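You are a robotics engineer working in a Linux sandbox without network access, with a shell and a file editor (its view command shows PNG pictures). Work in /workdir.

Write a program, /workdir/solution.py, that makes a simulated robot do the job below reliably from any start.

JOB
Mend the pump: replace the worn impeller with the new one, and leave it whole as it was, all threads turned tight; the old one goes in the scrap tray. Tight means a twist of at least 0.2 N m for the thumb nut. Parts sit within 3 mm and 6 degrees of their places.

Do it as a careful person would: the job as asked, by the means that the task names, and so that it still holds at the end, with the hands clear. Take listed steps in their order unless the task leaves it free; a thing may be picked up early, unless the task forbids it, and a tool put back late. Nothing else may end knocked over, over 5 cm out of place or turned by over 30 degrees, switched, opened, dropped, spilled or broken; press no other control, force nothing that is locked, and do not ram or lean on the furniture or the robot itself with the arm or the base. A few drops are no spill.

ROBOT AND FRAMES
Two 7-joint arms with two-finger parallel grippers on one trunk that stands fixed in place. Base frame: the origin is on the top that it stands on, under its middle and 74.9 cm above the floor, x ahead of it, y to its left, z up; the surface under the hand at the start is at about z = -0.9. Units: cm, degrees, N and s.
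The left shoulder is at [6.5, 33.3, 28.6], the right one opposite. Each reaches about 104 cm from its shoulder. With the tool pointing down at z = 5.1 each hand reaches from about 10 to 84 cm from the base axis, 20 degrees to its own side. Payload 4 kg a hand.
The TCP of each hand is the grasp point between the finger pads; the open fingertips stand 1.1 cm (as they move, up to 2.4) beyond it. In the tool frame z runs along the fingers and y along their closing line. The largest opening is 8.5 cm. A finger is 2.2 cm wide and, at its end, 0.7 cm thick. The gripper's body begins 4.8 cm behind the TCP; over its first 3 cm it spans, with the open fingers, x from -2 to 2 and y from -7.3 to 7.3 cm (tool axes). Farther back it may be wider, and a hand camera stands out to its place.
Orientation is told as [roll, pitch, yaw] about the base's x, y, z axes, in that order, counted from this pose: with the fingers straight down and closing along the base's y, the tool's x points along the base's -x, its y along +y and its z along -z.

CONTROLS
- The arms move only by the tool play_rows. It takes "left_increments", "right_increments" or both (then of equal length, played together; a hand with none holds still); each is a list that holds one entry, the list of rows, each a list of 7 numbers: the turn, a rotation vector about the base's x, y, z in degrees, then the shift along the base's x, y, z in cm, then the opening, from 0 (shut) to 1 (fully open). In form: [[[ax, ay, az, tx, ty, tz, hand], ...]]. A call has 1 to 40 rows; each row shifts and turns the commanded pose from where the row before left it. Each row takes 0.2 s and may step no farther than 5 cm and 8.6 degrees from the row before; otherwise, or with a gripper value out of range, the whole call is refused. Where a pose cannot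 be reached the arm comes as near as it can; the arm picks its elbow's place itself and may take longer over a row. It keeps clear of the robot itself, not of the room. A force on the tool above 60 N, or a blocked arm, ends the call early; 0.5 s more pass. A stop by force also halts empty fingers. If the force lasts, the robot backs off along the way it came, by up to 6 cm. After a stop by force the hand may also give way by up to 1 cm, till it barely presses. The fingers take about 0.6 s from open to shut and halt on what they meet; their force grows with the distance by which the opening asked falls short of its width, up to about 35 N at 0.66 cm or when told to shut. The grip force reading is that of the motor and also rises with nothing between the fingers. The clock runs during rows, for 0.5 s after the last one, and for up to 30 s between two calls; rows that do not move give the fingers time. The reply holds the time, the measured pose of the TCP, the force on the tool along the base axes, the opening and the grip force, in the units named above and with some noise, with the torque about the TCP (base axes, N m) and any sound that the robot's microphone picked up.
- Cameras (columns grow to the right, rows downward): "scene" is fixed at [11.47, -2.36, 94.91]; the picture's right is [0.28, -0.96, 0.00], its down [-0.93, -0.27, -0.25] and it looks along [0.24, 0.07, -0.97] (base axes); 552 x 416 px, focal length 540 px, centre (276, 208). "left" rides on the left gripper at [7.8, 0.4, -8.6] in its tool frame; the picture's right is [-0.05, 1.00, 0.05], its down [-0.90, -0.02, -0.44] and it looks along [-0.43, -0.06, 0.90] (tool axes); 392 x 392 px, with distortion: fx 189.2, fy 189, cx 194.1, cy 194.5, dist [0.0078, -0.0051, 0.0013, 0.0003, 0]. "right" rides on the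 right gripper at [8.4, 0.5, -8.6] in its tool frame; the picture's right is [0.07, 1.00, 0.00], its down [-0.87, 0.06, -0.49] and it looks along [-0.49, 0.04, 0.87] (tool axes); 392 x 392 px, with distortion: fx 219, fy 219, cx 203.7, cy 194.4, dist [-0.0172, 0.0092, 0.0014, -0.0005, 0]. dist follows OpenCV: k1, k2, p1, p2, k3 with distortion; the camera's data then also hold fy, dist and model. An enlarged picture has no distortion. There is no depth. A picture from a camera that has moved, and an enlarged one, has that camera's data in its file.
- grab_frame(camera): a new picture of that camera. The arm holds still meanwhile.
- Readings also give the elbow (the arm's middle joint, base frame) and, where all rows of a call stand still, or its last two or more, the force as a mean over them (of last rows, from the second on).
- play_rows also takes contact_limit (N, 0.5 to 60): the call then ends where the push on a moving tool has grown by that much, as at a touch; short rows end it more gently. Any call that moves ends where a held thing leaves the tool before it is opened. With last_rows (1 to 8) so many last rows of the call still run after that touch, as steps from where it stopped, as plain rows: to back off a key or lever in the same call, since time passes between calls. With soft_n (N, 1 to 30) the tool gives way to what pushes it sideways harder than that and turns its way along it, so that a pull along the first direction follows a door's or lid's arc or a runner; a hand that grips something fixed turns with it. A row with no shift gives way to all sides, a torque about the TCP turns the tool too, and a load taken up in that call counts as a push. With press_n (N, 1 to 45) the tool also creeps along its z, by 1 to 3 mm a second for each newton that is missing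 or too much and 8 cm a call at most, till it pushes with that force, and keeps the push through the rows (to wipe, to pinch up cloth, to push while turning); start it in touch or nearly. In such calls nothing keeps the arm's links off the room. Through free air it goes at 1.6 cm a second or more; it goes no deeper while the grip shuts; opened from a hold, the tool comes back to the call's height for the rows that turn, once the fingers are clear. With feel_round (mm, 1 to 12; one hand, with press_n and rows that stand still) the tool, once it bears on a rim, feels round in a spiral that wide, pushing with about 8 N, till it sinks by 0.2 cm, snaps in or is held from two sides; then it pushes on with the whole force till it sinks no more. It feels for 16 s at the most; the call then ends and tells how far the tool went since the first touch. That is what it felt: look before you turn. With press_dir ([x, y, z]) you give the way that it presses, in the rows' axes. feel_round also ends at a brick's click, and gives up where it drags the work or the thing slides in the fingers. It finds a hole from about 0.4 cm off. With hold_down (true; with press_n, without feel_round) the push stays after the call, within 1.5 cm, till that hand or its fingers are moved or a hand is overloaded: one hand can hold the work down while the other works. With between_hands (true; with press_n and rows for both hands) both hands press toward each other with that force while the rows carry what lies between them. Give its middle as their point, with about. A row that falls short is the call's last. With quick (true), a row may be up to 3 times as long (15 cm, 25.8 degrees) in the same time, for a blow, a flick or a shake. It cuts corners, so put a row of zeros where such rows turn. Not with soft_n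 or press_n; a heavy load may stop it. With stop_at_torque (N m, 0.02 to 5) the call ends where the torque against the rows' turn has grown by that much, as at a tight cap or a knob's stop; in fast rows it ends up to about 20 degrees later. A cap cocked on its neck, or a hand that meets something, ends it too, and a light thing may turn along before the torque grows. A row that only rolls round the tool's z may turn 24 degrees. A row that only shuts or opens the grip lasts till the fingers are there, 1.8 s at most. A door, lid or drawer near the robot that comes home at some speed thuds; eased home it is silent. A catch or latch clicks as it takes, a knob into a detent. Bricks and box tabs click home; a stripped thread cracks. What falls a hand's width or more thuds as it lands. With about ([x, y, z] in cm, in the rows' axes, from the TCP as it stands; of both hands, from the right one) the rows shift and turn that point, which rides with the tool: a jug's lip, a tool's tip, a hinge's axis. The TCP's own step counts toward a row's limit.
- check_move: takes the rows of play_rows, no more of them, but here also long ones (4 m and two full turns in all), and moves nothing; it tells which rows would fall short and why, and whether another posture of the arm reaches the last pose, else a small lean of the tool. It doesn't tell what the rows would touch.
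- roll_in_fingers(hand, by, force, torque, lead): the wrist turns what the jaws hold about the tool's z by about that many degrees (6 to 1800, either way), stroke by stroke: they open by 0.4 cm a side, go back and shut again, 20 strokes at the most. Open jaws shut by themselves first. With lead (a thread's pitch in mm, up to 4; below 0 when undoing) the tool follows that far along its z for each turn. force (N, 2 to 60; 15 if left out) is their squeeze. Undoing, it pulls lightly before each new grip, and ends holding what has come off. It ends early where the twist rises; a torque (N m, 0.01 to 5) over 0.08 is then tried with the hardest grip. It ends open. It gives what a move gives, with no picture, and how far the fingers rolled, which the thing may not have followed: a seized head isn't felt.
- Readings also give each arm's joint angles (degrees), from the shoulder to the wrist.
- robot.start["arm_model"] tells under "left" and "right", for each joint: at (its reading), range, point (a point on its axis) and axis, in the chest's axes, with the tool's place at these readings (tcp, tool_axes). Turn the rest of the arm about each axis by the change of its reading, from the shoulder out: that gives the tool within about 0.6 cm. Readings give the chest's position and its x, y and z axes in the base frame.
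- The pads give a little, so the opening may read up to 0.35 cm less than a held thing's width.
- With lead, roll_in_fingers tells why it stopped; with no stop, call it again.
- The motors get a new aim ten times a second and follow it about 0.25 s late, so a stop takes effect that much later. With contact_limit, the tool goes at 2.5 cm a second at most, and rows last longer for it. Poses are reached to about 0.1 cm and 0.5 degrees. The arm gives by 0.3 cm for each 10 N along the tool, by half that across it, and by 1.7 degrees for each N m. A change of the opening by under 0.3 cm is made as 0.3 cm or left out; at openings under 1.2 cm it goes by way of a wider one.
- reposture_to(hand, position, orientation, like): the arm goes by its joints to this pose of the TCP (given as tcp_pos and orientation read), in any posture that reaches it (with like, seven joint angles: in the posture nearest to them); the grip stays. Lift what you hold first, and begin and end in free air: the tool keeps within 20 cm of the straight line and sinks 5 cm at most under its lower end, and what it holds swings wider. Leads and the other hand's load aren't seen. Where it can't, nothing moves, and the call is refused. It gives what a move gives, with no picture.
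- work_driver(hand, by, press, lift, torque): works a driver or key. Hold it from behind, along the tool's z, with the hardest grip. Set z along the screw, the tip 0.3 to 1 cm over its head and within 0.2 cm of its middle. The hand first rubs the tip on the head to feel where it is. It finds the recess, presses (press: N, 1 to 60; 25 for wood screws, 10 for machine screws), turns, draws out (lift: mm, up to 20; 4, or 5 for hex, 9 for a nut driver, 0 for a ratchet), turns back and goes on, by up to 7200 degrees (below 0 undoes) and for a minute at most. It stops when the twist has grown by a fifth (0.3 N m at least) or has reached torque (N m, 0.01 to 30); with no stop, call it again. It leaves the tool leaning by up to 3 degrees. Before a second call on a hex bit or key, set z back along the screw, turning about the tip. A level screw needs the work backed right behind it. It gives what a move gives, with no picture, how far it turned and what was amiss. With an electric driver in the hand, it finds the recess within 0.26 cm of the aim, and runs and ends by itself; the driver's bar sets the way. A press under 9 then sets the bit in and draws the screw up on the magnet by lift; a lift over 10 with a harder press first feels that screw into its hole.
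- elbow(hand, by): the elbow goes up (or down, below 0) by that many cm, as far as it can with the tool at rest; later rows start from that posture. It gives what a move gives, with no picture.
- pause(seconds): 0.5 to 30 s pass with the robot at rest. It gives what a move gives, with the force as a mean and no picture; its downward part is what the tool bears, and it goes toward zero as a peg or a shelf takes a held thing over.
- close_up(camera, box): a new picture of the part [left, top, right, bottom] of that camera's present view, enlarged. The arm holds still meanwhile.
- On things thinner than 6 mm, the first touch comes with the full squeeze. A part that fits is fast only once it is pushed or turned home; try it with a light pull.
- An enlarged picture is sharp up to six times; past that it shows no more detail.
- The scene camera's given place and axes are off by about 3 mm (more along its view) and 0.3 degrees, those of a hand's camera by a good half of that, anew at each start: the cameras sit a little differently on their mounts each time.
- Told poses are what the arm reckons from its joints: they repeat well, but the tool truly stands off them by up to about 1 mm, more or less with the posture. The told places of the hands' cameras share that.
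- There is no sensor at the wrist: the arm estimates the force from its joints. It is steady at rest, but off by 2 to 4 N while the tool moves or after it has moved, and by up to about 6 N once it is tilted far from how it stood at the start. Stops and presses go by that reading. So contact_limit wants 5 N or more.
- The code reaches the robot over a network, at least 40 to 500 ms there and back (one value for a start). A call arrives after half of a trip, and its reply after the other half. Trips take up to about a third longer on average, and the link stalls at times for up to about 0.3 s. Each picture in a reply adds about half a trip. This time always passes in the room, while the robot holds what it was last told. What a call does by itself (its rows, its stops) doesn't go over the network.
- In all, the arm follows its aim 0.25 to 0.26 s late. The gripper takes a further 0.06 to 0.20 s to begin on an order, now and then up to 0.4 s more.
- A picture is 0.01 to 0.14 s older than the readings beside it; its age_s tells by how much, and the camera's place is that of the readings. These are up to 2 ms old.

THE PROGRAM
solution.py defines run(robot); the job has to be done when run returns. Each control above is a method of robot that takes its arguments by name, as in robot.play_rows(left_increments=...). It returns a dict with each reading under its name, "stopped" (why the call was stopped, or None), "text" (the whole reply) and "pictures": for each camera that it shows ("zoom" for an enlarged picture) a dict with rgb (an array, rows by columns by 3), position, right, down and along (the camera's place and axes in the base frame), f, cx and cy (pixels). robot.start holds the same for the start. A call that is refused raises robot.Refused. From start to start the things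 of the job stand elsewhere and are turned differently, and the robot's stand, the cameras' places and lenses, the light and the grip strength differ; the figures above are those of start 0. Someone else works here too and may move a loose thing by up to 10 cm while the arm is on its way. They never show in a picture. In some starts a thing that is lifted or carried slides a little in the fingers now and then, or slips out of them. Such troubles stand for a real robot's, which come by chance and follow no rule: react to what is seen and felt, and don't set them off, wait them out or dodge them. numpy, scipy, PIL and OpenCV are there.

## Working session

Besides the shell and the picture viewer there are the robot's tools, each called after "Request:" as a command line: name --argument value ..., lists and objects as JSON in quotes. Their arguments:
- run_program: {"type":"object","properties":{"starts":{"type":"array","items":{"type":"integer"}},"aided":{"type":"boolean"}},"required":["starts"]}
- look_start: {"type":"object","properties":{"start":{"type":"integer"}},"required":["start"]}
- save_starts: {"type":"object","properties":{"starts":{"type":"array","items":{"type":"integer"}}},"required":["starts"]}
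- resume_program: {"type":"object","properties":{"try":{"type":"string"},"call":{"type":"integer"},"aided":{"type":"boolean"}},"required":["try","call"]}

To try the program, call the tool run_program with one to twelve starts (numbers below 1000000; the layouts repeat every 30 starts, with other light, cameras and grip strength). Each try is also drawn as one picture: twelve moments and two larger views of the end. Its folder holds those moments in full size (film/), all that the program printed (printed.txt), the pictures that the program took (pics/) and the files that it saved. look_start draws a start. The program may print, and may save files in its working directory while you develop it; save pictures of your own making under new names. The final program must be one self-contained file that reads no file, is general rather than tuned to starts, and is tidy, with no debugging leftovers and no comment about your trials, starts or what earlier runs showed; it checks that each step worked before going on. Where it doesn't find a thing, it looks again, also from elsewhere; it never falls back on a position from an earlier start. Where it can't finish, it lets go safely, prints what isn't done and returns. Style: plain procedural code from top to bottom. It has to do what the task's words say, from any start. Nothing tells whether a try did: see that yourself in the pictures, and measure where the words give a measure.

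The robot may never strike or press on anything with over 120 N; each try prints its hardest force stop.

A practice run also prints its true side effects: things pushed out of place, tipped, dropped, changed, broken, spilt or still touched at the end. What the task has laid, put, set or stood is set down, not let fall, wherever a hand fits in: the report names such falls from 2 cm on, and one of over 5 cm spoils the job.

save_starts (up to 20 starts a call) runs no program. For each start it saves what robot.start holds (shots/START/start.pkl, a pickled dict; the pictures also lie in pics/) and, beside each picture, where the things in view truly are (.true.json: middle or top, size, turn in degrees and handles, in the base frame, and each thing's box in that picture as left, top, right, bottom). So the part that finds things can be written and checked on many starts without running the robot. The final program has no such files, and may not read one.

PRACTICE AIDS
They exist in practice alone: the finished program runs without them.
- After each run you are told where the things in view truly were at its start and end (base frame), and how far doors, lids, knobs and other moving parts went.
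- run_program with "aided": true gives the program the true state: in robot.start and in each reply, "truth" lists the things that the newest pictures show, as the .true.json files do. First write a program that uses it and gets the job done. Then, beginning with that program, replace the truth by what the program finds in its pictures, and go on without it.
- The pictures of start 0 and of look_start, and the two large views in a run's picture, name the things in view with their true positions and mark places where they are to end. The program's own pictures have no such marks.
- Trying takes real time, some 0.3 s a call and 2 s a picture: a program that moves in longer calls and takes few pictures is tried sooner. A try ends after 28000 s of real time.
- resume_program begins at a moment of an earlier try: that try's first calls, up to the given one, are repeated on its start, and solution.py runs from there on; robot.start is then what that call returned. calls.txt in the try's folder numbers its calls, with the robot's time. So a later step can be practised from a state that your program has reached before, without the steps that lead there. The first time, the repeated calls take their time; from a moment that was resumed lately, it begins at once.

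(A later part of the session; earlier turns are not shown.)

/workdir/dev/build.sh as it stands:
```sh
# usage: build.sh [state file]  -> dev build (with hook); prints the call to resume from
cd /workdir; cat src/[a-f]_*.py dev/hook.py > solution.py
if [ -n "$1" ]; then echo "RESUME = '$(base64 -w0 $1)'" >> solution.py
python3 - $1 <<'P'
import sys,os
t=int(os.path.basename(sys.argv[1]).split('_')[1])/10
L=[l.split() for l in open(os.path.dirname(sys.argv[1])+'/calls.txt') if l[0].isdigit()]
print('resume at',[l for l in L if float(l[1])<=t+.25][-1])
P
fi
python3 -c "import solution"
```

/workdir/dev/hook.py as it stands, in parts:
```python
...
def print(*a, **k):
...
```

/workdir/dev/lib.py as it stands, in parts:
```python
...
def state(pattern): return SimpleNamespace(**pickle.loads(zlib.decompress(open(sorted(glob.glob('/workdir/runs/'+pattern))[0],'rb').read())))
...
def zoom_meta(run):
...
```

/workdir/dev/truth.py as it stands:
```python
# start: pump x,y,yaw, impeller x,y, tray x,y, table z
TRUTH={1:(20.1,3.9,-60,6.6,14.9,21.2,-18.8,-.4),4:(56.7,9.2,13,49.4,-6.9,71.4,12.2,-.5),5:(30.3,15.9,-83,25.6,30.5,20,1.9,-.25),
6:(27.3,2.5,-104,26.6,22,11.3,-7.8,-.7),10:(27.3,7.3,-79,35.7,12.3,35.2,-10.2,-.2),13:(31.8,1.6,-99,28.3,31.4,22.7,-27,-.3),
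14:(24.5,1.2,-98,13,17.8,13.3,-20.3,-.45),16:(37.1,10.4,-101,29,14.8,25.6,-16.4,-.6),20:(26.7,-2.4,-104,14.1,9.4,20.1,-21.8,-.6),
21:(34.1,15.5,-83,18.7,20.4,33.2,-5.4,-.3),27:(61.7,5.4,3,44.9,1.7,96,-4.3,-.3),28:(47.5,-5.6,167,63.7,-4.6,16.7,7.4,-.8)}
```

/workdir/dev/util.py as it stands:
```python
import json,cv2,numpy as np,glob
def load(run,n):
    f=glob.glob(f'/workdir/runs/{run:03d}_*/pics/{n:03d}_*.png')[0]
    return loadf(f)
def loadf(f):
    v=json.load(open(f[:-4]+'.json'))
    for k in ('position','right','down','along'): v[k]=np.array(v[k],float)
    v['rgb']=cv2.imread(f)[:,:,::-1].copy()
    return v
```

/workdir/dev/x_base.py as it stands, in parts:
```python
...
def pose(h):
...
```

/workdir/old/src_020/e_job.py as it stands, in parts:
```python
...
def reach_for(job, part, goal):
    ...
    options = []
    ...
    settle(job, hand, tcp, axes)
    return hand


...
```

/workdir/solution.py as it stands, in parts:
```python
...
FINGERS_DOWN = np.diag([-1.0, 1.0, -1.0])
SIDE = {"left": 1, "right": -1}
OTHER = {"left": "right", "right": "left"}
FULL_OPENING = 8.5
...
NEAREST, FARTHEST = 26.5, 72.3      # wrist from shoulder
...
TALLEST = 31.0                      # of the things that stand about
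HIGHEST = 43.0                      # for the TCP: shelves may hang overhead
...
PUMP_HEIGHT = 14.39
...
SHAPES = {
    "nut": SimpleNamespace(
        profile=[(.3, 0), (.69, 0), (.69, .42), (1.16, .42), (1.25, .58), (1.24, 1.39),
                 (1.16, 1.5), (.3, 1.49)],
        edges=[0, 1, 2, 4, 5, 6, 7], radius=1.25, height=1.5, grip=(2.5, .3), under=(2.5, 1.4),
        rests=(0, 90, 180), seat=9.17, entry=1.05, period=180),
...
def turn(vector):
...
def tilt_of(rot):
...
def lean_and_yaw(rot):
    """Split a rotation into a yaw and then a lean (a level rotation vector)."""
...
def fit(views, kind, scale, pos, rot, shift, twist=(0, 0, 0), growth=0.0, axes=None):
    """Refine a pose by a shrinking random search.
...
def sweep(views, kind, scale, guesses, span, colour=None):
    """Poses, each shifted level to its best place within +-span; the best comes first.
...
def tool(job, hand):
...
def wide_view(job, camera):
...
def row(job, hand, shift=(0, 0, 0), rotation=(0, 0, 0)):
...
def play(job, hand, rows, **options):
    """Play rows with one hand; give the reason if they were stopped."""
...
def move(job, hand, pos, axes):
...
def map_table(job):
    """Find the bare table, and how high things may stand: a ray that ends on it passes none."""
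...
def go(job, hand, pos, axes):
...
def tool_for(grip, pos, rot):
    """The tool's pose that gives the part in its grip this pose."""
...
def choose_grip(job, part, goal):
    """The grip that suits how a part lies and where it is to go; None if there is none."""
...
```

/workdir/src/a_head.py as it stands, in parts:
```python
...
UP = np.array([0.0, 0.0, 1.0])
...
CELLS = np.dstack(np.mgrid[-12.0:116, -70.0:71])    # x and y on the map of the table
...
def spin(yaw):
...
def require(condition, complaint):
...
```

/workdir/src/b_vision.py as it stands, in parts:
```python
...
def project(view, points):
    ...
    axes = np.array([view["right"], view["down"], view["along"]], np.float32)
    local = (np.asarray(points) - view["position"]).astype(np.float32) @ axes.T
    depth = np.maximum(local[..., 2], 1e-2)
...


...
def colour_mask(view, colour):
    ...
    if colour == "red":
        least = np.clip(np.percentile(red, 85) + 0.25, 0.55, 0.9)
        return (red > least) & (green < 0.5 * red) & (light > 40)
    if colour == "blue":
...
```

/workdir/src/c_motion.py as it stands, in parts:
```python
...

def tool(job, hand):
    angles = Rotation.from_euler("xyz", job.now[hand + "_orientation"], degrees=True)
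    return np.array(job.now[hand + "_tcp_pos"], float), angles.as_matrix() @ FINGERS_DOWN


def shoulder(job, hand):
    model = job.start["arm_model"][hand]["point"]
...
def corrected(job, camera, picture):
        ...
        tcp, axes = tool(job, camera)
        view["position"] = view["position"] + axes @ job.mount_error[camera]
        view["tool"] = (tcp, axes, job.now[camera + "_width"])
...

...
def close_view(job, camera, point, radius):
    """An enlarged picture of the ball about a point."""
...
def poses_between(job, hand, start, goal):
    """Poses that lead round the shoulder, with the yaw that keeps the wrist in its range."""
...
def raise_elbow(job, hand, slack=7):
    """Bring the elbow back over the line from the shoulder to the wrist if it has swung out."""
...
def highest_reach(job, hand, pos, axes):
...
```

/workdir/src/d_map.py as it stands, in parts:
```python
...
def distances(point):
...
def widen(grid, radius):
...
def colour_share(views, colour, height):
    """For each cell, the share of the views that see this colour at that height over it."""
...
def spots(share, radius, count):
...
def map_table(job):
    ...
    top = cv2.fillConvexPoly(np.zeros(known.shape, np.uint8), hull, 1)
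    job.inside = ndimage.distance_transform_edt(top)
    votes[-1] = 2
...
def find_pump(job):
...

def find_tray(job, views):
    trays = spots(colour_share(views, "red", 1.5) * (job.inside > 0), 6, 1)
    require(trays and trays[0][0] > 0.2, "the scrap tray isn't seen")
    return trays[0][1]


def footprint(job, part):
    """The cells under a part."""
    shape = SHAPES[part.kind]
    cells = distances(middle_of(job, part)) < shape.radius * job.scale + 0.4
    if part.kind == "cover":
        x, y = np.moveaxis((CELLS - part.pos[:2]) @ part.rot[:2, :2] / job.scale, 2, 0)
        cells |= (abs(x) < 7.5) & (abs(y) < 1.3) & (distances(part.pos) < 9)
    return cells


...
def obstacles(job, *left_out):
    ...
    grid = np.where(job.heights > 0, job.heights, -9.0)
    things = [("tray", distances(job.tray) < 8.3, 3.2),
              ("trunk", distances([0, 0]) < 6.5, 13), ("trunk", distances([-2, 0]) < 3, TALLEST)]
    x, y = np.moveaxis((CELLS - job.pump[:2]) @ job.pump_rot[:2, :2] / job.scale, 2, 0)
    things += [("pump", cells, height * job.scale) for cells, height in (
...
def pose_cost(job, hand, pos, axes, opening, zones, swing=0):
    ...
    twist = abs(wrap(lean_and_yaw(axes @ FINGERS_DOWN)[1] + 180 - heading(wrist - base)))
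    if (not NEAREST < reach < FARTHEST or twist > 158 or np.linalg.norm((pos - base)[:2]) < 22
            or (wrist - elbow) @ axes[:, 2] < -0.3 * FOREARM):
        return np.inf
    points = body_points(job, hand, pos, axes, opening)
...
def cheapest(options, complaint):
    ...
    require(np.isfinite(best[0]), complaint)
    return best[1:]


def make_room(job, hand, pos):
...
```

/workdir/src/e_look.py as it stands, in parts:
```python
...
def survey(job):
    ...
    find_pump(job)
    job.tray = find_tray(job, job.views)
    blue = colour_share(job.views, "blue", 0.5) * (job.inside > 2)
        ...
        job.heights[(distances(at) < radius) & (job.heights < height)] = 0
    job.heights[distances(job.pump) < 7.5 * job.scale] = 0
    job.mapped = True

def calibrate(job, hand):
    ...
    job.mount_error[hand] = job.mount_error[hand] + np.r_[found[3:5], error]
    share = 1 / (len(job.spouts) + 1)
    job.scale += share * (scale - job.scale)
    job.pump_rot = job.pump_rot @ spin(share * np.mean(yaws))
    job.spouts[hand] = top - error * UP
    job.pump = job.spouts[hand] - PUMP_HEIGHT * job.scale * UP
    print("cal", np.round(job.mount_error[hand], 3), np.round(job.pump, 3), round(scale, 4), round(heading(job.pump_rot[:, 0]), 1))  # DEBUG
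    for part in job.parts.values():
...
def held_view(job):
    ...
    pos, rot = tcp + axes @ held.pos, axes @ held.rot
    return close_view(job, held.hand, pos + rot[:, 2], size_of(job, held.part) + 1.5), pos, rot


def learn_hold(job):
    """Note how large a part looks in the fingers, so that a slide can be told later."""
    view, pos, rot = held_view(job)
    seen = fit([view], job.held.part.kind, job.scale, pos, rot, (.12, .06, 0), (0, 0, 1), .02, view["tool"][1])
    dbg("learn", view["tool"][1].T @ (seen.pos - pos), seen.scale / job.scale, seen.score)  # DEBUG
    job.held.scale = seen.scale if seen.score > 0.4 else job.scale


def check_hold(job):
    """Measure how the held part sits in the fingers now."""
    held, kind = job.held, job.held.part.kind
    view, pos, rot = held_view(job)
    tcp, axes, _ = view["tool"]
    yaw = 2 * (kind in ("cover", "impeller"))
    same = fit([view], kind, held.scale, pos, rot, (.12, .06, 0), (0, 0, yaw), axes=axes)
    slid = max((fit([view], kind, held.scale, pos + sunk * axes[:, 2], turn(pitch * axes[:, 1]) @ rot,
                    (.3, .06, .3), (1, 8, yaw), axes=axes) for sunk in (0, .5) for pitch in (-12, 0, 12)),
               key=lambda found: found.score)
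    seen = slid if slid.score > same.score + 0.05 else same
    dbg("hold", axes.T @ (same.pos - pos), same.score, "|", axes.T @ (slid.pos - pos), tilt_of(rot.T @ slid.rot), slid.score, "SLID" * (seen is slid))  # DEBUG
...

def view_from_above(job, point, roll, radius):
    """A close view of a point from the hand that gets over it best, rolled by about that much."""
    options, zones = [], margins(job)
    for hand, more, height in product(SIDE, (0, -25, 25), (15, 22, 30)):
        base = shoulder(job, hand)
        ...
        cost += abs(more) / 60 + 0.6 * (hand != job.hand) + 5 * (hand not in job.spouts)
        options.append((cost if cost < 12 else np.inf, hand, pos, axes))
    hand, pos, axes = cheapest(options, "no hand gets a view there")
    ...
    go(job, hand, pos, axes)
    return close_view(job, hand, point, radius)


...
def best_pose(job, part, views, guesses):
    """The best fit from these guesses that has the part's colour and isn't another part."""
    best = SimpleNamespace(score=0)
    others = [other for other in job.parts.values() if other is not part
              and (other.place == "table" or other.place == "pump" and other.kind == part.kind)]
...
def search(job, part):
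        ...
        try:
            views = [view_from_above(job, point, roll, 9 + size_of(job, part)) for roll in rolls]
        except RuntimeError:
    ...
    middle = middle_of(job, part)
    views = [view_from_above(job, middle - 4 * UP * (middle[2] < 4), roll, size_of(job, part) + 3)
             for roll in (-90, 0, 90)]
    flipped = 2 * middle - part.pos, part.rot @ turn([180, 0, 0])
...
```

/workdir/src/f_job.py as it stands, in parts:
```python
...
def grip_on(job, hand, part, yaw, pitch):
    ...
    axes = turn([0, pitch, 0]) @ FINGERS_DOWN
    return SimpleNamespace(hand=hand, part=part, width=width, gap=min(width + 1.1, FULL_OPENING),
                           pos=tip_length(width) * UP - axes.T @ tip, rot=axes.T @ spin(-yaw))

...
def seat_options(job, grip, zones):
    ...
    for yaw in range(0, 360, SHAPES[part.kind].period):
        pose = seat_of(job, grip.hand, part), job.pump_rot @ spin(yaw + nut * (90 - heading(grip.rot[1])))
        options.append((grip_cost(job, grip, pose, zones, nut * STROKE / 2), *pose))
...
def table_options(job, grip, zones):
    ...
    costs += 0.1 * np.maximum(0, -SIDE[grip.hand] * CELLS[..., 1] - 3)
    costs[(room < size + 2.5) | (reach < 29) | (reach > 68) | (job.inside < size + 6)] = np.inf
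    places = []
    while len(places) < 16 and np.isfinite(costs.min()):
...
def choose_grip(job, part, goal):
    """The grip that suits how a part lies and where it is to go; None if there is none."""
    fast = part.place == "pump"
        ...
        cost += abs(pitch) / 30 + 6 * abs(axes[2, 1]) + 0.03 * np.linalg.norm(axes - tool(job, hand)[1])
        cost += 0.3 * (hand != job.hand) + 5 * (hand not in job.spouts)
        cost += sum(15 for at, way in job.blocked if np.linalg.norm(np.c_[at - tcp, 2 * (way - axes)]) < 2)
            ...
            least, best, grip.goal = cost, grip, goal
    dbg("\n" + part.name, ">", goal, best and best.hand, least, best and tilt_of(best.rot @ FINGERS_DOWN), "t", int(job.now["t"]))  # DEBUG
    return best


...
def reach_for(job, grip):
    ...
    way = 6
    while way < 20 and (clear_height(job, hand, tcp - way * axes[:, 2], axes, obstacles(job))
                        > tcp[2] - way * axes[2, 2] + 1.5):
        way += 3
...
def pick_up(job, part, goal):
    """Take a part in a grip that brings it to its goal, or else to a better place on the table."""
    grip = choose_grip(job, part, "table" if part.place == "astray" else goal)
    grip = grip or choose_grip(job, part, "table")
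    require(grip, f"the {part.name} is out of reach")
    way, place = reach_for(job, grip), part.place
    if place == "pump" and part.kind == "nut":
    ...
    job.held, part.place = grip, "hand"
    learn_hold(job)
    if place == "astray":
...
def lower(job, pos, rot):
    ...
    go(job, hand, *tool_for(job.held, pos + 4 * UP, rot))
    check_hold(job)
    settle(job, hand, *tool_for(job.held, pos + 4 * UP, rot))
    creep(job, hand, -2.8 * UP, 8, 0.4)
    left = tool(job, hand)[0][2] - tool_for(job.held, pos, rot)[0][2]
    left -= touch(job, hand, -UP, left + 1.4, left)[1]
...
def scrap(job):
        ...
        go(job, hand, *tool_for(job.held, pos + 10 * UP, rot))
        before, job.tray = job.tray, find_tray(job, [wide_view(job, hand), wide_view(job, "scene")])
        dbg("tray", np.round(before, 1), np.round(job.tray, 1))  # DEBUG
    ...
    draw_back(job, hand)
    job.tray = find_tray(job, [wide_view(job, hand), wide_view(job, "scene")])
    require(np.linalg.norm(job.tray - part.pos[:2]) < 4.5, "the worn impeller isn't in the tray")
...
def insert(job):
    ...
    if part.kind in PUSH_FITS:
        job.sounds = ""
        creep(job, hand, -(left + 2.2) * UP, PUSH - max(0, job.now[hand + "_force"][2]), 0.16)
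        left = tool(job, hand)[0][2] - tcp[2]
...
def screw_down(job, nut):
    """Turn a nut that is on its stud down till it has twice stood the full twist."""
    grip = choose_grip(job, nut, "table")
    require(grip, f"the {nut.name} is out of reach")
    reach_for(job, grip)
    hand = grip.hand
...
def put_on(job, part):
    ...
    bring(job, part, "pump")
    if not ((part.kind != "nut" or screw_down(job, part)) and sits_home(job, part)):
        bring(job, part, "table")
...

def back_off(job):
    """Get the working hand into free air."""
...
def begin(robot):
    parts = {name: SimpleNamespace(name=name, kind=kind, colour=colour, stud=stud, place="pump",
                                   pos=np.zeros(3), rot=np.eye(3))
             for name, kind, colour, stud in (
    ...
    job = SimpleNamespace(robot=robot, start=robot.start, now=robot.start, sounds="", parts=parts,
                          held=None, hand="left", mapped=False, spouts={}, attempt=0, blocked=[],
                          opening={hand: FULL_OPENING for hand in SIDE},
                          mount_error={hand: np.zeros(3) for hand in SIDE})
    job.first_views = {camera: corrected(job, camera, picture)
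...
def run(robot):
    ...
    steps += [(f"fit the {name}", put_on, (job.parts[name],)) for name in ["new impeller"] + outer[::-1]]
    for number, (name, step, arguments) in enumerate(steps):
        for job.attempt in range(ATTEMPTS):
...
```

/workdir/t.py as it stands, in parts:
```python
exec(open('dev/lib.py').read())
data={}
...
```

```bash
cd /workdir && cat > dev/sub.py <<'E'
def sub(f,a,b,n=1):
    f='/workdir/src/'+f; s=open(f).read(); assert s.count(a)>=1,(f,a); open(f,'w').write(s.replace(a,b,n))
def func(f,name,new):
    "replace a whole top-level function"
    import re
    f='/workdir/src/'+f; s=open(f).read(); i=s.index('def '+name+'(')
    m=re.search(r'\n\n\n(?=\S)|\n*\Z',s[i:]); j=i+m.start()
    open(f,'w').write(s[:i]+new.strip('\n')+s[j:])
E
python3 - <<'E'
import sys; sys.path.insert(0,'dev')
from sub import *
sub('b_vision.py','''np.percentile(red, 85) + 0.25, 0.55, 0.9)
        return (red > least) & (green < 0.5 * red) & (light > 40)''','''np.percentile(red, 70) + 0.3, 0.55, 0.85)
        return (red > least) & (green < red) & (light > 40)''')
func('d_map.py','find_tray','''
def find_tray(job, views):
    """Note the middle and the cells of the large red patch, unless it is only partly in view."""
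    share = colour_share(views, "red", 1.5) * (job.inside > 0)
    trays = spots(share, 6, 1)
    require(trays and trays[0][0] > 0.1, "the scrap tray isn't seen")
    near = distances(trays[0][1]) < 11
    red = ndimage.binary_opening(near & (share > 0.45 * share[near].max()), iterations=2)
    require(red.any(), "the scrap tray isn't seen")
    middle, size, yaw = cv2.minAreaRect(np.float32(CELLS[red]))
    if not job.mapped or np.prod(size) > 105 or np.linalg.norm(middle - job.tray) > 3:
        job.tray = np.array(middle)
        job.tray_cells = (abs((CELLS - middle) @ spin(yaw)[:2, :2]) < np.maximum(size, 10) / 2 + 0.8).all(2)
    return size  # DEBUG
''')
sub('d_map.py','("tray", distances(job.tray) < 8.3, 3.2)','("tray", job.tray_cells, 3.2)')
sub('e_look.py','job.tray = find_tray(job, job.views)','find_tray(job, job.views)')
sub('f_job.py','''        before, job.tray = job.tray, find_tray(''','''        before = job.tray
        find_tray(''')
sub('f_job.py','    job.tray = find_tray(','    find_tray(')
exec(open('dev/lib.py').read())
key=lambda f:int(os.path.basename(f).split('_')[0])
TR={31:(21.2,-18.8),33:(37.1,-7.4),46:(25.6,-16.4),58:(16.7,7.4),69:(40.2,-5.2),70:(35.2,-10.2),71:(36.3,-14.7),72:(23.3,-13.5),73:(22.7,-27),74:(13.3,-20.3),75:(31.3,-7.8),77:(36.9,-28.2),34:(71.4,12.2),35:(20,1.9),36:(11.3,-7.8),57:(96,-4.3)}
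for k in TR:
    d=sorted(glob.glob(f'runs/02[05]_start{k}'))[-1]
    j=state(d[5:]+'/state_*take_off_firstnut.bin'); old=j.tray; j.mapped=False
    V=[]
    for f in [f for f in sorted(glob.glob(f'{d}/pics/*.png'),key=key) if 'zoom' not in f]:
        v=loadf(f); V.append(v)
        if 'scene' not in f: v['tool']=(v['position']+500*UP,np.eye(3),8.5)
    s=find_tray(j,V[:12]); out=f'{k} old {old-TR[k]} new {j.tray-TR[k]} {np.int32(s)}'; j.mapped=True
    for i in range(12,len(V),2):
        try: s=find_tray(j,V[i:i+2]); out+=f' | {j.tray-TR[k]} {np.int32(s)}'
        except RuntimeError: out+=' | none'
    j.views=V[:12]; p=j.pump.copy(); find_pump(j)
    print(out, 'P%.1f'%np.linalg.norm(j.pump-p))
E
```

```text
Traceback (most recent call last):
  File "<stdin>", line 40, in <module>
  File "/workdir/src/d_map.py", line 96, in find_pump
    require(pump and pump.score > 0.08, "the pump isn't seen")
    ~~~~~~~^^^^^^^^^^^^^^^^^^^^^^^^^^^^^^^^^^^^^^^^^^^^^^^^^^^
  File "/workdir/src/a_head.py", line 112, in require
    raise RuntimeError(complaint)
RuntimeError: the pump isn't seen
```

```bash
cd /workdir && cat > dev/t_tray.py <<'E'
exec(open('dev/lib.py').read())
np.set_printoptions(precision=1)
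key=lambda f:int(os.path.basename(f).split('_')[0])
TR={31:(21.2,-18.8),33:(37.1,-7.4),46:(25.6,-16.4),58:(16.7,7.4),69:(40.2,-5.2),70:(35.2,-10.2),71:(36.3,-14.7),72:(23.3,-13.5),73:(22.7,-27),74:(13.3,-20.3),75:(31.3,-7.8),77:(36.9,-28.2),34:(71.4,12.2),35:(20,1.9),36:(11.3,-7.8),57:(96,-4.3)}
for k in TR:
    d=sorted(glob.glob(f'runs/02[05]_start{k}'))[-1]
    j=state(d[5:]+'/state_*take_off_firstnut.bin'); old=j.tray; j.mapped=False
    V=[]
    for f in [f for f in sorted(glob.glob(f'{d}/pics/*.png'),key=key) if 'zoom' not in f]:
        v=loadf(f); V.append(v)
        if 'scene' not in f: v['tool']=(v['position']+500*UP,np.eye(3),8.5)
    s=find_tray(j,V[:12]); out=f'{k} old {old-TR[k]} new {j.tray-TR[k]} {np.int32(s)}'; j.mapped=True
    for i in range(12,min(len(V),16),2):
        try: s=find_tray(j,V[i:i+2]); out+=f' | {j.tray-TR[k]} {np.int32(s)}'
        except RuntimeError: out+=' | none'
    j.views=V[:12]; p=j.pump.copy(); map_table(j); find_pump(j)
    print(out, 'P%.1f'%np.linalg.norm(j.pump-p))
E
python3 dev/t_tray.py
sh dev/build.sh runs/025_start74/state_05889_take_off_ring.bin; cat >> solution.py <<'E'
def follow(job, hand, poses, _f=follow):
    try: _f(job, hand, poses)
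    except RuntimeError:
        a,b=tool(job,hand)
        r=job.robot.check_move(**{hand+"_increments":[[row(job,hand,poses[-1][0]-a,Rotation.from_matrix(poses[-1][1]@b.T).as_rotvec(degrees=True))]]})
        builtins.print(poses[0][0],poses[-1][0],lean_and_yaw(poses[-1][1]@FINGERS_DOWN),a,job.now[hand+"_orientation"],job.now[hand+"_joint angles"],job.now[hand+"_elbow"],tool(job,OTHER[hand])[0]); builtins.print({k:str(v)[:700] for k,v in r.items()})
        raise SystemExit
_b2=begin
def begin(robot):
    job=_b2(robot); job.tray_cells=distances(job.tray)<8.3; return job
E
```

```text
31 old [0.3 0.3] new [0.1 0.5] [ 9 13] | [0.3 0.3] [11 14] | [0.1 0.5] [11 14] P0.3
33 old [0.4 0. ] new [-0.1  0.4] [12 14] | [-0.1  0.4] [12 14] | [-0.1  0.4] [12 14] P0.4
46 old [0.3 0.2] new [0.3 0.2] [14 11] | [-0.5  0.6] [13 12] | [-0.3  0.6] [13 12] P0.2
58 old [-0.1 -0.5] new [-0.2 -0.4] [10 13] | [-0.7  0.1] [10 12] | [-0.4 -0.1] [10 12] P0.3
69 old [ 0.5 -0. ] new [0.3 0.2] [14 11] | [ 0.2 -0.3] [13 12] | [-0.2  0.2] [14 12] P0.6
70 old [0.7 0.3] new [0.3 0.2] [11 13] | [1.1 0.3] [10 12] | [1.8 0.2] [ 8 13] P0.5
71 old [1.3 0.6] new [0.5 0. ] [10 14] | [ 1.  -0.6] [11 10] | [0.9 0.1] [10 13] P0.4
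72 old [ 0.7 -0.4] new [ 0.5 -0.2] [11 12] | [ 0.6 -0.2] [11 14] | [ 0.7 -0.1] [11 14] P0.3
73 old [ 0.4 -0.1] new [0.8 0. ] [14 10] | [0.3 0.5] [15 12] | [0.1 0.5] [15 12] P0.2
74 old [ 0.3 -0. ] new [0.1 0.2] [12 13] P0.3
75 old [ 0.5 -0.1] new [0.4 0. ] [12 13] | [0.7 0.3] [12 10] | [1.2 0.3] [12 11] P0.2
77 old [ 0.4 -0.2] new [ 0.1 -0.2] [14 11] | [ 0.2 -0.2] [14 11] | [ 0.3 -0.2] [14 11] P0.1
34 old [0.7 0.6] new [0.6 0.3] [11 12] | [0.6 0.3] [7 8] P0.3
35 old [ 0.5 -0.1] new [ 0.3 -0.1] [12 12] | [ 0.3 -0.7] [13 12] P0.4
36 old [1.3 0.2] new [0.4 0.2] [13  9] | [ 2.  -0.6] [12 10] P0.4
57 old [-0.6  0.6] new [-0.5  0.8] [13 15] | [-1.   1.3] [12 14] P0.6
resume at ['316', '588.9', 's', 'play_rows']
```

Request:
resume_program --try "025_start74" --call 316

```text
start 74: the program ran to its end; ended at 619 s after 14 calls; force stops 0; side effects: wr inlet ring is still touched; picture: runs/026_start74/film.png
truly, at the start (base frame, cm): impeller middle [13.0, 17.8, 0.8], turned -12.0 degrees; inlet ring middle [24.5, 1.2, 9.5], turned -98.0 degrees; pump cover middle [24.5, 1.2, 12.5], turned -98.0 degrees; retaining cap middle [24.5, 1.2, 10.6], turned -98.0 degrees; thumb nut middle [25.5, 8.3, 10.7], turned -98.0 degrees; thumb nut middle [23.5, -5.9, 10.7], turned 131.0 degrees; worn impeller middle [24.5, 1.2, 8.4], turned -98.0 degrees; scrap top [13.3, -20.3, 0.0], turned -80.0 degrees; leaflet middle [48.4, -4.1, 12.5], turned -107.0 degrees; washing powder box middle [55.3, 37.4, 11.3], turned -127.0 degrees
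truly, at the end (base frame, cm): impeller middle [13.0, 17.8, 0.8], turned -12.0 degrees; inlet ring middle [0.0, -0.4, 34.1], turned -23.0 degrees; pump cover middle [41.1, -38.0, 2.8], turned -120.0 degrees; retaining cap middle [24.5, 1.2, 10.6], turned -98.0 degrees; thumb nut middle [34.9, 12.1, 0.4], turned -72.0 degrees; thumb nut middle [12.9, 9.2, 0.4], turned -74.0 degrees; worn impeller middle [24.5, 1.2, 8.4], turned -98.0 degrees; scrap top [13.3, -20.3, 0.0], turned -80.0 degrees; scrap tray middle [13.3, -20.3, 1.2], turned -80.0 degrees; washing powder box middle [55.3, 37.4, 11.3], turned -127.0 degrees
[24.5   1.17 15.39] [-12.         -10.           6.82392478] (array([0., 0., 0.]), np.float64(14.999999999999996)) [-0.1  -0.44 36.19] [-0.2, 0.2, -37.5] [74.6, 3.7, -27.3, 93.0, 1.5, 83.7, 40.4] [7.19, -30.8, 70.6] [28.56 41.22 43.03]
{'stopped': 'None', 'text': "right hand would fall short: row 1 (row 1: the arm would meet the robot's body; short by 33.0 cm and 52.0 degrees; another posture of the arm reaches the last pose)", 'right hand would fall short': "row 1 (row 1: the arm would meet the robot's body; short by 33.0 cm and 52.0 degrees; another posture of the arm reaches the last pose)", 'pictures': '{}'}
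```

```bash
cd /workdir && cat >> dev/hook.py <<'E'
_b2 = begin
def begin(robot):
    job = _b2(robot)
    if job.mapped and not hasattr(job, 'tray_cells'): job.tray_cells = distances(job.tray) < 8.3
    return job
E
sh dev/build.sh runs/025_start72/state_06652_put_on_newimpeller.bin; cat >> solution.py <<'E'
def run(robot):
    job = begin(robot); job.skip_to=None
    part = job.parts["new impeller"]
    search(job, part)
    grip = choose_grip(job, part, "pump"); hand=grip.hand
    tcp, axes = tool_for(grip, part.pos, part.rot)
    job.opening[hand] = grip.gap
    go(job, hand, tcp+[8,-8,20], axes)
    builtins.print(tcp, lean_and_yaw(axes@FINGERS_DOWN)[1], tool(job,"left")[0], job.now["left_joint angles"], job.now["left_elbow"])
    a,b=tool(job,hand)
    for yaw in range(-90,91,30):
        r=job.robot.check_move(**{hand+"_increments":[[row(job,hand,(0,0,0),(0,0,yaw)),row(job,hand,(-8,-8,-12)),row(job,hand,(0,0,-8))]]})
        builtins.print(yaw, r['text'][:260])
    wide_view(job,hand); wide_view(job,'scene')
E
```

```text
resume at ['362', '665.2', 's', 'play_rows']
```

Request:
resume_program --try "025_start72" --call 362

```text
start 72: the program ran to its end; ended at 689 s after 24 calls; force stops 1, the hardest at 72 N; side effects: none; picture: runs/027_start72/film.png
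truly, at the start (base frame, cm): impeller middle [14.1, 20.8, 1.1], turned 133.0 degrees; inlet ring middle [25.7, 2.6, 9.3], turned -82.0 degrees; pump cover middle [25.7, 2.5, 12.1], turned -82.0 degrees; retaining cap middle [25.7, 2.6, 10.3], turned -82.0 degrees; thumb nut middle [24.8, 9.2, 10.5], turned 176.0 degrees; thumb nut middle [26.6, -4.1, 10.4], turned -82.0 degrees; worn impeller middle [25.7, 2.6, 8.2], turned -82.0 degrees; scrap top [23.3, -13.5, 0.3], turned 166.0 degrees; washing powder box middle [47.6, 34.4, 11.6], turned -63.0 degrees; leaflet middle [58.5, -4.7, 12.2], turned -63.0 degrees; scrap tray middle [23.3, -13.5, 1.5], turned 166.0 degrees
truly, at the end (base frame, cm): impeller middle [14.5, 26.8, 1.1], turned 135.0 degrees; inlet ring middle [25.7, 2.6, 9.3], turned -82.0 degrees; pump cover middle [48.6, 26.6, 26.6], turned -61.0 degrees; retaining cap middle [25.7, 2.6, 10.3], turned -82.0 degrees; thumb nut middle [11.9, -6.1, 0.7], turned 109.0 degrees; thumb nut middle [39.0, -9.9, 0.7], turned 84.0 degrees; worn impeller middle [25.7, 2.6, 8.2], turned -82.0 degrees; scrap top [23.3, -13.5, 0.3], turned 166.0 degrees; washing powder box middle [47.6, 34.4, 11.6], turned -63.0 degrees; scrap tray middle [23.3, -13.5, 1.5], turned 166.0 degrees
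[14.41013893 26.93602669  3.52741937] 150.7806919578162 [24.37 48.41 43.11] [-27.1, -10.2, 10.1, 92.7, 1.7, 97.5, -2.5] [-0.81, 30.1, 70.01]
-90 every row is in reach
-60 every row is in reach
-30 every row is in reach
0 every row is in reach
30 every row is in reach
60 every row is in reach
90 every row is in reach
```

```bash
cd /workdir && python3 mont.py /tmp/m.png 3 0.85 $(ls runs/027_start72/pics/*.png | sort -V | tail -4 | head -3); python3 -c "
import pickle;s=pickle.load(open('shots/12/start.pkl','rb'));m=s['arm_model']['left'];print(m['point'],m['axis'],m['at'],m['tcp'])"
```

```text
[[6.0, 33.0, -12.83], [6.48, 32.76, 0.0], [12.29, 42.74, 17.59], [17.07, 52.73, 35.49], [29.41, 36.86, 41.02], [35.91, 28.93, 43.68], [35.85, 28.86, 26.93]] [[0.0, 0.0, -1.0], [0.8906, -0.4547, 0.0], [0.2494, 0.4885, 0.8361], [0.7474, 0.4519, -0.487], [0.6152, -0.7475, 0.2504], [0.7729, 0.6345, -0.0049], [-0.0032, -0.0037, -1.0]] [117.05, -33.27, 62.6, 90.14, 29.91, 104.45, 129.22] [35.8, 28.81, 12.73]
```

View /tmp/m.png

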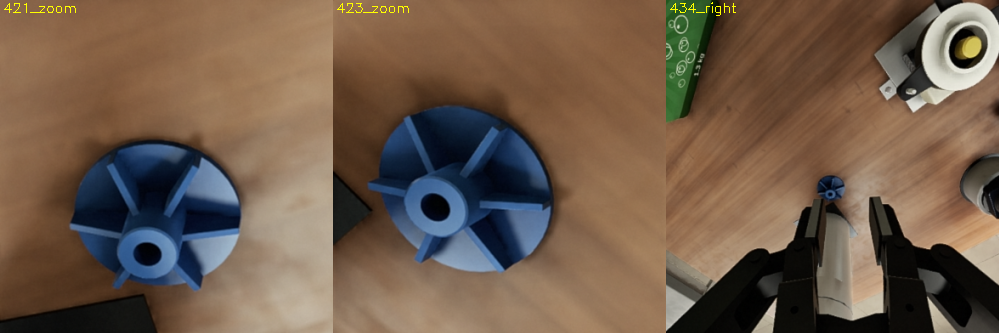

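```bash
cd /workdir; sh dev/build.sh runs/025_start72/state_06652_put_on_newimpeller.bin; cat >> solution.py <<'E'
def run(robot):
    job = begin(robot); job.skip_to=None
    hand="right"; tcp=np.array([14.41,26.94,4.5]); job.opening[hand]=3
    go(job, hand, tcp+[8,-8,20], spin(150)@FINGERS_DOWN)
    out=np.array([.8,-.6,0]); acr=np.cross(UP,out)
    for yaw,lean in ((145,0),(235,0),(145,10),(235,10),(145,20),(145,30)):
        axes=turn(lean*acr)@spin(yaw)@FINGERS_DOWN
        try: move(job,hand,tcp+10*out+2*UP,axes); move(job,hand,tcp+10*out,axes)
        except RuntimeError as e: builtins.print(e)
        r=play(job,hand,[row(job,hand,-.4*out)]*32,contact_limit=8)
        a=tool(job,hand)[0]
        builtins.print(yaw,lean,r[:50],np.round(a,1),'r=%.1f'%np.hypot(a[0]-6,a[1]-33),job.now[hand+"_force"],[l[:200] for l in job.now['text'].split('\n') if not l.startswith(('left_','right_','chest','t:'))])
        play(job,hand,[row(job,hand,2*out)]*4)
E
```

```text
resume at ['362', '665.2', 's', 'play_rows']
```

Request:
resume_program --try "025_start72" --call 362

```text
start 72: the program ran to its end; ended at 721 s after 27 calls; force stops 0; side effects: none; picture: runs/028_start72/film.png
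truly, at the start (base frame, cm): impeller middle [14.1, 20.8, 1.1], turned 133.0 degrees; inlet ring middle [25.7, 2.6, 9.3], turned -82.0 degrees; pump cover middle [25.7, 2.5, 12.1], turned -82.0 degrees; retaining cap middle [25.7, 2.6, 10.3], turned -82.0 degrees; thumb nut middle [24.8, 9.2, 10.5], turned 176.0 degrees; thumb nut middle [26.6, -4.1, 10.4], turned -82.0 degrees; worn impeller middle [25.7, 2.6, 8.2], turned -82.0 degrees; scrap top [23.3, -13.5, 0.3], turned 166.0 degrees; washing powder box middle [47.6, 34.4, 11.6], turned -63.0 degrees; leaflet middle [58.5, -4.7, 12.2], turned -63.0 degrees; scrap tray middle [23.3, -13.5, 1.5], turned 166.0 degrees
truly, at the end (base frame, cm): impeller middle [13.5, 27.5, 1.1], turned 135.0 degrees; inlet ring middle [25.7, 2.6, 9.3], turned -82.0 degrees; pump cover middle [48.6, 26.6, 26.6], turned -61.0 degrees; retaining cap middle [25.7, 2.6, 10.3], turned -82.0 degrees; thumb nut middle [11.9, -6.1, 0.7], turned 109.0 degrees; thumb nut middle [39.0, -9.9, 0.7], turned 84.0 degrees; worn impeller middle [25.7, 2.6, 8.2], turned -82.0 degrees; scrap top [23.3, -13.5, 0.3], turned 166.0 degrees; washing powder box middle [47.6, 34.4, 11.6], turned -63.0 degrees; scrap tray middle [23.3, -13.5, 1.5], turned 166.0 degrees
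145 0  [14.8 26.6  4.5] r=10.9 [0.8, 1.4, -1.9] ["right hand out of reach, approached as far as the arm can: row 25 (row 25: the arm would meet the robot's body; short by 0.4 cm and 0.0 degrees)", "right joints allow a turn about the tool's z of: [0.0, 0.0]", 'stops so far: 1, the hardest at 72 N']
235 0  [15.9 25.7  4.6] r=12.3 [-0.4, -1.1, -1.7] ["right hand out of reach, approached as far as the arm can: row 22 (row 22: the arm would meet the robot's body; short by 0.4 cm and 0.0 degrees)", "right joints allow a turn about the tool's z of: [0.0, 0.0]", 'stops so far: 1, the hardest at 72 N']
145 10  [13.7 27.5  4.5] r=9.5 [1.6, 0.7, -1.3] ["right hand out of reach, approached as far as the arm can: row 28 (row 28: the arm would meet the robot's body; short by 0.3 cm and 0.0 degrees)", "right joints allow a turn about the tool's z of: [0.0, 0.0]", 'stops so far: 1, the hardest at 72 N']
235 10  [14.9 26.6  4.6] r=11.0 [1.2, 0.0, -2.7] ["right hand out of reach, approached as far as the arm can: row 25 (row 25: the arm would meet the robot's body; short by 0.4 cm and 0.0 degrees)", "right joints allow a turn about the tool's z of: [0.0, 0.0]", 'stops so far: 1, the hardest at 72 N']
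145 20  [12.3 28.5  4.4] r=7.8 [2.4, -1.8, -3.7] ["right joints allow a turn about the tool's z of: [0.0, 0.0]", 'stops so far: 1, the hardest at 72 N']
145 30  [12.1 28.6  4.4] r=7.5 [0.0, 0.1, -0.9] ["right joints allow a turn about the tool's z of: [10.0, 0.0]", 'stops so far: 1, the hardest at 72 N']
```

```bash
cd /workdir && cat > dev/scan.py <<'E'
import re,sys,glob,numpy as np
S={}
for f in sorted(glob.glob(f'/workdir/runs/{sys.argv[1]}_*/log.txt')):
    k=f.split('start')[1].split('/')[0]; out=[]
    for line in open(f):
        name=line.split(' > ')[0][:13]+'>'+line.split(' > ')[-1][:2]
        for item in line.split('; '):
            n=[float(x) for x in re.findall(r'-?\d+\.\d+',item)]
            w=re.findall(r'[a-z]+',item); w=w[0] if w else ''
            if w=='hold':
                S.setdefault('hold',[]).append(max(n[3],n[8]))
                if (max(map(abs,n[4:7]))>.22 or n[7]>3) and 'SLID' in item or max(n[3],n[8])<.55: out.append(name+' '+item)
            if w=='learn':
                n=n[-5:]; S.setdefault('learn',[]).append(n[4])
                if n[4]<.5 or abs(n[0])>.25: out.append(name+' '+item[item.index('learn'):])
            if w=='look':
                S.setdefault('look',[]).append(n[2])
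                if n[2]<.6 or np.hypot(*n[:2])>.3: out.append(name+' '+item)
            if w in('top','rests') and (abs(n[-1])>(.1 if w=='top' else .25)): out.append(name+' '+item[-10:])
            if w=='feel': out.append(name+' '+item)
    print(k,' || '.join(out)[:600])
print({k:np.round(np.percentile(v,[0,5,50]),2).tolist() for k,v in S.items()})
E
python3 dev/scan.py 025; grep -h -o "[.!]\{2,\}.*top" runs/025_start7[037]/log.txt runs/025_start58/log.txt | sed 's/tighten/T/g;s/the twist at/tw/g' | cut -c1-200
```

```text
31 new impeller>pu feel 2.62 || cover>pu feel -0.05 || first nut>pu feel 0.59
33 worn impeller>tr rests 0.28 || new impeller>pu feel 2.83
46 cap>pu feel 0.09
58 new impeller>pu look table (0.57 -0.06) 1.05 || second nut>pu feel 0.39 || first nut>pu feel 0.42
69 cover>ta rests 1.10 || cover>ta top 0.76 || cap>pu top -1.09 || cap>pu look cover (-1.14 -0.97) 0.16
70 worn impeller>tr learn (0.05 0.01 -0.01) 0.99 0.36 || new impeller>pu look table (-0.25 -0.27) 1.00
71 worn impeller>tr learn (0.11 -0.00 -0.03) 0.98 0.40
72 
73 second nut>pu hold (-0.35 0.02 -0.00) 0.31 | (0.02 0.03 -0.55) 0.53 0.96 SLID || second nut>pu feel 0.38
74 
75 
77 worn impeller>tr rests 0.34
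{'look': [0.16, 0.78, 0.98], 'learn': [0.36, 0.61, 0.94], 'hold': [0.7, 0.8, 0.96]}
....................!T None 96.00; .....!T tw 1.00; T tw 1.00; top
..........................!T tw 1.00; T tw 1.00; top
....................!T tw 11.00; T tw 1.00; top
....................!T tw 10.00; T tw 1.00; top
..................!T tw 1.00; T tw 1.00; top
..................!T tw 1.00; T tw 1.00; top
.....................!T tw 2.00; T tw 1.00; top
.....................!T tw 8.00; T tw 1.00; top
```

```bash
cd /workdir; python3 - <<'E'
import sys,re; sys.path.insert(0,'dev')
from sub import *
# one frame for both hands
func('c_motion.py','tool','''
def tool(job, hand):
    """The TCP and the tool's axes; the hands' readings are made to agree at the pump."""
    angles = Rotation.from_euler("xyz", job.now[hand + "_orientation"], degrees=True)
    return job.now[hand + "_tcp_pos"] + job.arm_error[hand], angles.as_matrix() @ FINGERS_DOWN
''')
sub('c_motion.py','view["position"] + axes @ job.mount_error[camera]','view["position"] + axes @ job.mount_error[camera] + job.arm_error[camera]')
sub('e_look.py','''    share = 1 / (len(job.spouts) + 1)
''','''    job.measured.append(hand)
    share = 1 / len(job.measured)
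    spout = job.pump + PUMP_HEIGHT * job.scale * UP if share < 1 else top - error * UP
    job.arm_error[hand] = spout - (top - error * UP)
''')
sub('e_look.py','''    job.spouts[hand] = top - error * UP
    job.pump = job.spouts[hand] - PUMP''','''    job.pump = spout - PUMP''')
func('e_look.py','seat_of','''
def seat_of(job, part):
    """Where a part's foot belongs in the pump."""
    return job.pump + job.scale * job.pump_rot @ [part.stud, 0, SHAPES[part.kind].seat]
''')
for f in ('e_look.py','f_job.py'):
    s=open('src/'+f).read()
    s=re.sub(r'seat_of\(job, ("left"|hand|job\.hand|grip\.hand), ','seat_of(job, ',s).replace('not in job.spouts','not in job.measured').replace('spouts={}','measured=[]')
    open('src/'+f,'w').write(s)
sub('f_job.py','''                          mount_error=''','''                          arm_error={hand: np.zeros(3) for hand in SIDE},
                          mount_error=''')
sub('e_look.py','np.round(job.pump, 3), round(scale','np.round(job.arm_error[hand], 2), np.round(job.pump, 3), round(scale')
# robot columns
sub('d_map.py','''              ("trunk", distances([0, 0]) < 6.5, 13), ("trunk", distances([-2, 0]) < 3, TALLEST)]
''','''              ("foot", distances([0, 0]) < 6.5, 13), ("column", distances([-2, 0]) < 3.5, HIGHEST)]
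    things += [("column", distances(shoulder(job, hand)) < 6.3, TALLEST) for hand in SIDE]
''')
sub('e_look.py','''    job.heights[distances(job.pump) < 7.5 * job.scale] = 0
''','''    for at, radius in [(job.pump, 7.5 * job.scale), ([0, 0], 10)] + [(shoulder(job, hand), 12) for hand in SIDE]:
        job.heights[distances(at) < radius] = 0
''')
sub('d_map.py','''    if (not NEAREST < reach < FARTHEST or twist > 158 or np.linalg.norm((pos - base)[:2]) < 22
            or (wrist''','''    if (not NEAREST < reach < FARTHEST or twist > 158
            or np.linalg.norm((pos - base)[:2]) < (22 if pos[2] > 16 else 10)
            or (wrist''')
func('c_motion.py','travel','''
def roomy(job, hand, pos):
    """The nearest place at which the hand can turn without meeting the robot's own columns."""
    outward = (pos - shoulder(job, hand)) * (1, 1, 0)
    pos = pos + outward * max(0, 22 / np.linalg.norm(outward) - 1)
    return np.r_[max(pos[0], 22), pos[1:]] if SIDE[hand] * pos[1] < 12 else pos


def travel(job, hand, pos, axes):
    """Go up, over all that stands in the way, and down to a pose."""
    start, start_axes = tool(job, hand)
    first, last = roomy(job, hand, start), roomy(job, hand, pos)
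    poses = [(at, start_axes) for at in np.linspace(start, first, 3)]
    poses += poses_between(job, hand, (first, start_axes), (last, axes))
    poses += [(at, axes) for at in np.linspace(last, pos, 3)]
    grid = widen(obstacles(job, "column"), 3) if job.mapped else np.full(CELLS.shape[:2], TALLEST)
    needed = np.array([max(min(start[2], pos[2]), clear_height(job, hand, *pose, grid)) for pose in poses])
    needed = np.maximum(ndimage.maximum_filter1d(needed, 3), [at[2] for at, _ in poses])
    heights = np.minimum(np.maximum.accumulate(needed), np.maximum.accumulate(needed[::-1])[::-1])
    lifted = [(np.r_[at[:2], min(height, max(at[2], highest_reach(job, hand, at, way)))], way)
              for (at, way), height in zip(poses, heights)]
    follow(job, hand, [(start, start_axes)] + lifted + [(pos, axes)])
    raise_elbow(job, hand)
''')
sub('f_job.py','''    costs[(room < size + 2.5) | (reach < 29) | (reach > 68) | (job.inside < size + 6)] = np.inf
''','''    costs += 0.12 * np.maximum(0, np.maximum(reach - 55, 22 - CELLS[..., 0]))
    costs[(room < size + 2.5) | (reach < 29) | (reach > 68) | (job.inside < size + 6)] = np.inf
    costs[CELLS[..., 0] < 12] = np.inf
''')
sub('d_map.py','job.inside = ndimage.distance_transform_edt(top)','job.inside = ndimage.distance_transform_edt(np.pad(top, 1))[1:-1, 1:-1]')
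sub('f_job.py','"""The grip that suits how a part lies and where it is to go; None if there is none."""','"""The least cost of a grip that suits how a part lies and where it is to go, and that grip."""')
sub('f_job.py','''  # DEBUG
    return best
''','''  # DEBUG
    return least, best
''')
sub('f_job.py','''    dbg("\\n" + part.name, ">", goal, best and best.hand, least, best and tilt_of(best.rot @ FINGERS_DOWN), "t", int(job.now["t"]))  # DEBUG
''','')
sub('f_job.py','''    grip = choose_grip(job, part, "table" if part.place == "astray" else goal)
    grip = grip or choose_grip(job, part, "table")
    require(grip, f"the {part.name} is out of reach")
''','''    cost, grip = choose_grip(job, part, "table")
    options = [(cost + 5, grip)]
    if goal != "table" and part.place != "astray":
        cost, grip = choose_grip(job, part, goal)
        options.append((cost / (1 + 3 * part.relaid), grip))
    grip, = cheapest(options, f"the {part.name} is out of reach")
    part.relaid += grip.goal != goal
    dbg("\\n" + part.name, ">", grip.goal, grip.hand, [o[0] for o in options], tilt_of(grip.rot @ FINGERS_DOWN), "t", int(job.now["t"]))  # DEBUG
''')
sub('f_job.py','pos=np.zeros(3), rot=np.eye(3))','pos=np.zeros(3), rot=np.eye(3), relaid=0)')
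sub('f_job.py','''    grip = choose_grip(job, nut, "table")
    require(grip, f"the {nut.name} is out of reach")
''','''    grip, = cheapest([choose_grip(job, nut, "table")], f"the {nut.name} is out of reach")
''')
sub('f_job.py','''    if not ((part.kind != "nut" or''','''    if part.place == "pump" and not ((part.kind != "nut" or''')
sub('f_job.py','''        job.sounds = ""
''','')
sub('f_job.py','''    check_hold(job)
    tcp, axes = tool_for(job.held, seat, rot)
''','''    check_hold(job)
    job.sounds = ""
    tcp, axes = tool_for(job.held, seat, rot)
''')
sub('f_job.py','axes, obstacles(job))\n','axes, obstacles(job, "column"))\n')
sub('f_job.py','def back_off(job):','''def check_scrap(job, part):
    """See that the worn part still lies in the tray."""
    if part.place == "tray":
        hand = hover(job, part.pos, 0)
        look_at(job, hand, part)
    bring(job, part, "tray")


def back_off(job):''')
sub('f_job.py','''    for number, (name''','''    steps += [("see the worn impeller in the tray", check_scrap, (job.parts["worn impeller"],))]
    for number, (name''')
sub('e_look.py','''def view_from_above(job, point, roll, radius):
    """A close view of a point from the hand that gets over it best, rolled by about that much."""''','''def hover(job, point, roll):
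    """Bring the hand that gets there best over a point, rolled by about that much; give the hand."""''')
sub('e_look.py','    return close_view(job, hand, point, radius)\n','    return hand\n')
sub('e_look.py','options.append((cost if cost < 12 else np.inf, hand, pos, axes))','options.append((cost if cost < 14 else np.inf, hand, pos, axes))')
sub('e_look.py','[view_from_above(job, point, roll, 9 + size_of(job, part)) for roll in rolls]','[close_view(job, hover(job, point, roll), point, size + 9) for roll in rolls]')
sub('e_look.py','''[view_from_above(job, middle - 4 * UP * (middle[2] < 4), roll, size_of(job, part) + 3)
             for roll in (-90, 0, 90)]''','''[close_view(job, hover(job, middle, roll), middle, size + 3) for roll in (-90, 0, 90)]''')
sub('e_look.py','''    best = SimpleNamespace(score=0)
    for count, point''','''    best, size = SimpleNamespace(score=0), size_of(job, part)
    for count, point''')
sub('e_look.py','product(SIDE, (0, -25, 25), (15, 22, 30))','product(SIDE, range(-75, 76, 25), (15, 22, 30, 40))')
func('e_look.py','learn_hold','''
def learn_hold(job):
    """Note where a part has been gripped and how large it looks, so that a slide can be told later."""
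    held, kind = job.held, job.held.part.kind
    view, pos, rot = held_view(job)
    axes = view["tool"][1]
    guess = sweep([view], kind, job.scale, [(pos + x * axes[:, 0], rot) for x in np.arange(-8, 9) / 7], 0)[0]
    seen = fit([view], kind, job.scale, *guess, (.12, .06, 0), (0, 0, 1), .02, axes)
    dbg("learn", axes.T @ (seen.pos - pos), seen.scale / job.scale, seen.score)  # DEBUG
    if seen.score > 0.6:
        held.scale = seen.scale
        held.pos[0] += axes[:, 0] @ (seen.pos - pos)
''')
sub('f_job.py','gap=min(width + 1.1, FULL_OPENING),\n                           pos=','gap=min(width + 1.1, FULL_OPENING),\n                           scale=job.scale, pos=')
sub('e_look.py','''    slid = max((fit([view], kind, held.scale, pos + sunk * axes[:, 2], turn(pitch * axes[:, 1]) @ rot,
                    (.3, .06, .3), (1, 8, yaw), axes=axes) for sunk in (0, .5) for pitch in (-12, 0, 12)),
               key=lambda found: found.score)
''','''    slides = [(pos + axes @ [x / 4, 0, z / 2.5], turn(12 * pitch * axes[:, 1]) @ rot)
              for x, z, pitch in product(range(-4, 5), range(-2, 3), range(-2, 3))]
    slid = max((fit([view], kind, held.scale, *guess, (.2, .06, .3), (1, 6, yaw), axes=axes)
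                for guess in [(pos, rot)] + sweep([view], kind, held.scale, slides, 0)[:5]),
               key=lambda found: found.score)
''')
sub('e_look.py','pos + rot[:, 2], size_of(job, held.part) + 1.5)','pos + rot[:, 2], size_of(job, held.part) + 1.8)')
E
sed -i 's/^survey, calibrate, take_off, put_on = .*/survey, calibrate, take_off, put_on, check_scrap = map(_wrap, (survey, calibrate, take_off, put_on, check_scrap))/' dev/hook.py
python3 - <<'E'
s=open('/workdir/dev/hook.py').read(); open('/workdir/dev/hook.py','w').write(s[:s.index('_b2 = begin')])
E
sh dev/build.sh; python3 -m pyflakes solution.py | head -5; grep -n "spouts" src/*.py
python3 - <<'E'
exec(open('/workdir/dev/lib.py').read())
import copy
def dbg(*a):
    f = lambda x: '%.2f' % x if isinstance(x, (float, np.floating)) else '(' + ' '.join('%.2f' % y for y in np.ravel(x)) + ')' if isinstance(x, (np.ndarray, list)) else str(x)
    global last; last=' '.join(map(f,a)); globals()['A']=a
n=0;t=time.time()
for k in (73,77,33,70):
    for m in zoom_meta(f'025_start{k}'):
        if 'check_hold' in m.who:
            tcp,axes,_=m.view['tool']
            held_view=lambda job:(m.view,tcp+axes@m.held.pos,axes@m.held.rot)
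            check_hold(SimpleNamespace(held=m.held,scale=m.scale)); n+=1
            if 'SLID' in last and (abs(A[4]).max()>.15 or A[5]>2): print(k,m.part.name,last)
print(n,(time.time()-t)/n)
E
```

```text
73 cover hold (-0.11 0.01 -0.00) 0.56 | (-0.03 0.01 -0.18) 0.35 0.88 SLID
73 second nut hold (-0.35 0.02 -0.00) 0.31 | (0.02 0.03 -0.55) 0.50 0.96 SLID
77 worn impeller hold (-0.00 -0.01 0.00) 0.67 | (0.07 -0.02 -0.28) 2.76 0.97 SLID
77 cap hold (-0.16 -0.02 -0.00) 0.69 | (-0.04 -0.02 -0.15) 0.45 0.91 SLID
33 worn impeller hold (0.15 -0.02 0.00) 0.73 | (0.21 -0.01 -0.22) 2.10 0.91 SLID
70 ring hold (-0.05 0.04 0.00) 0.55 | (0.07 -0.02 -0.20) 0.22 1.09 SLID
48 0.4813613047202428
python3.13: No module named pyflakes
```

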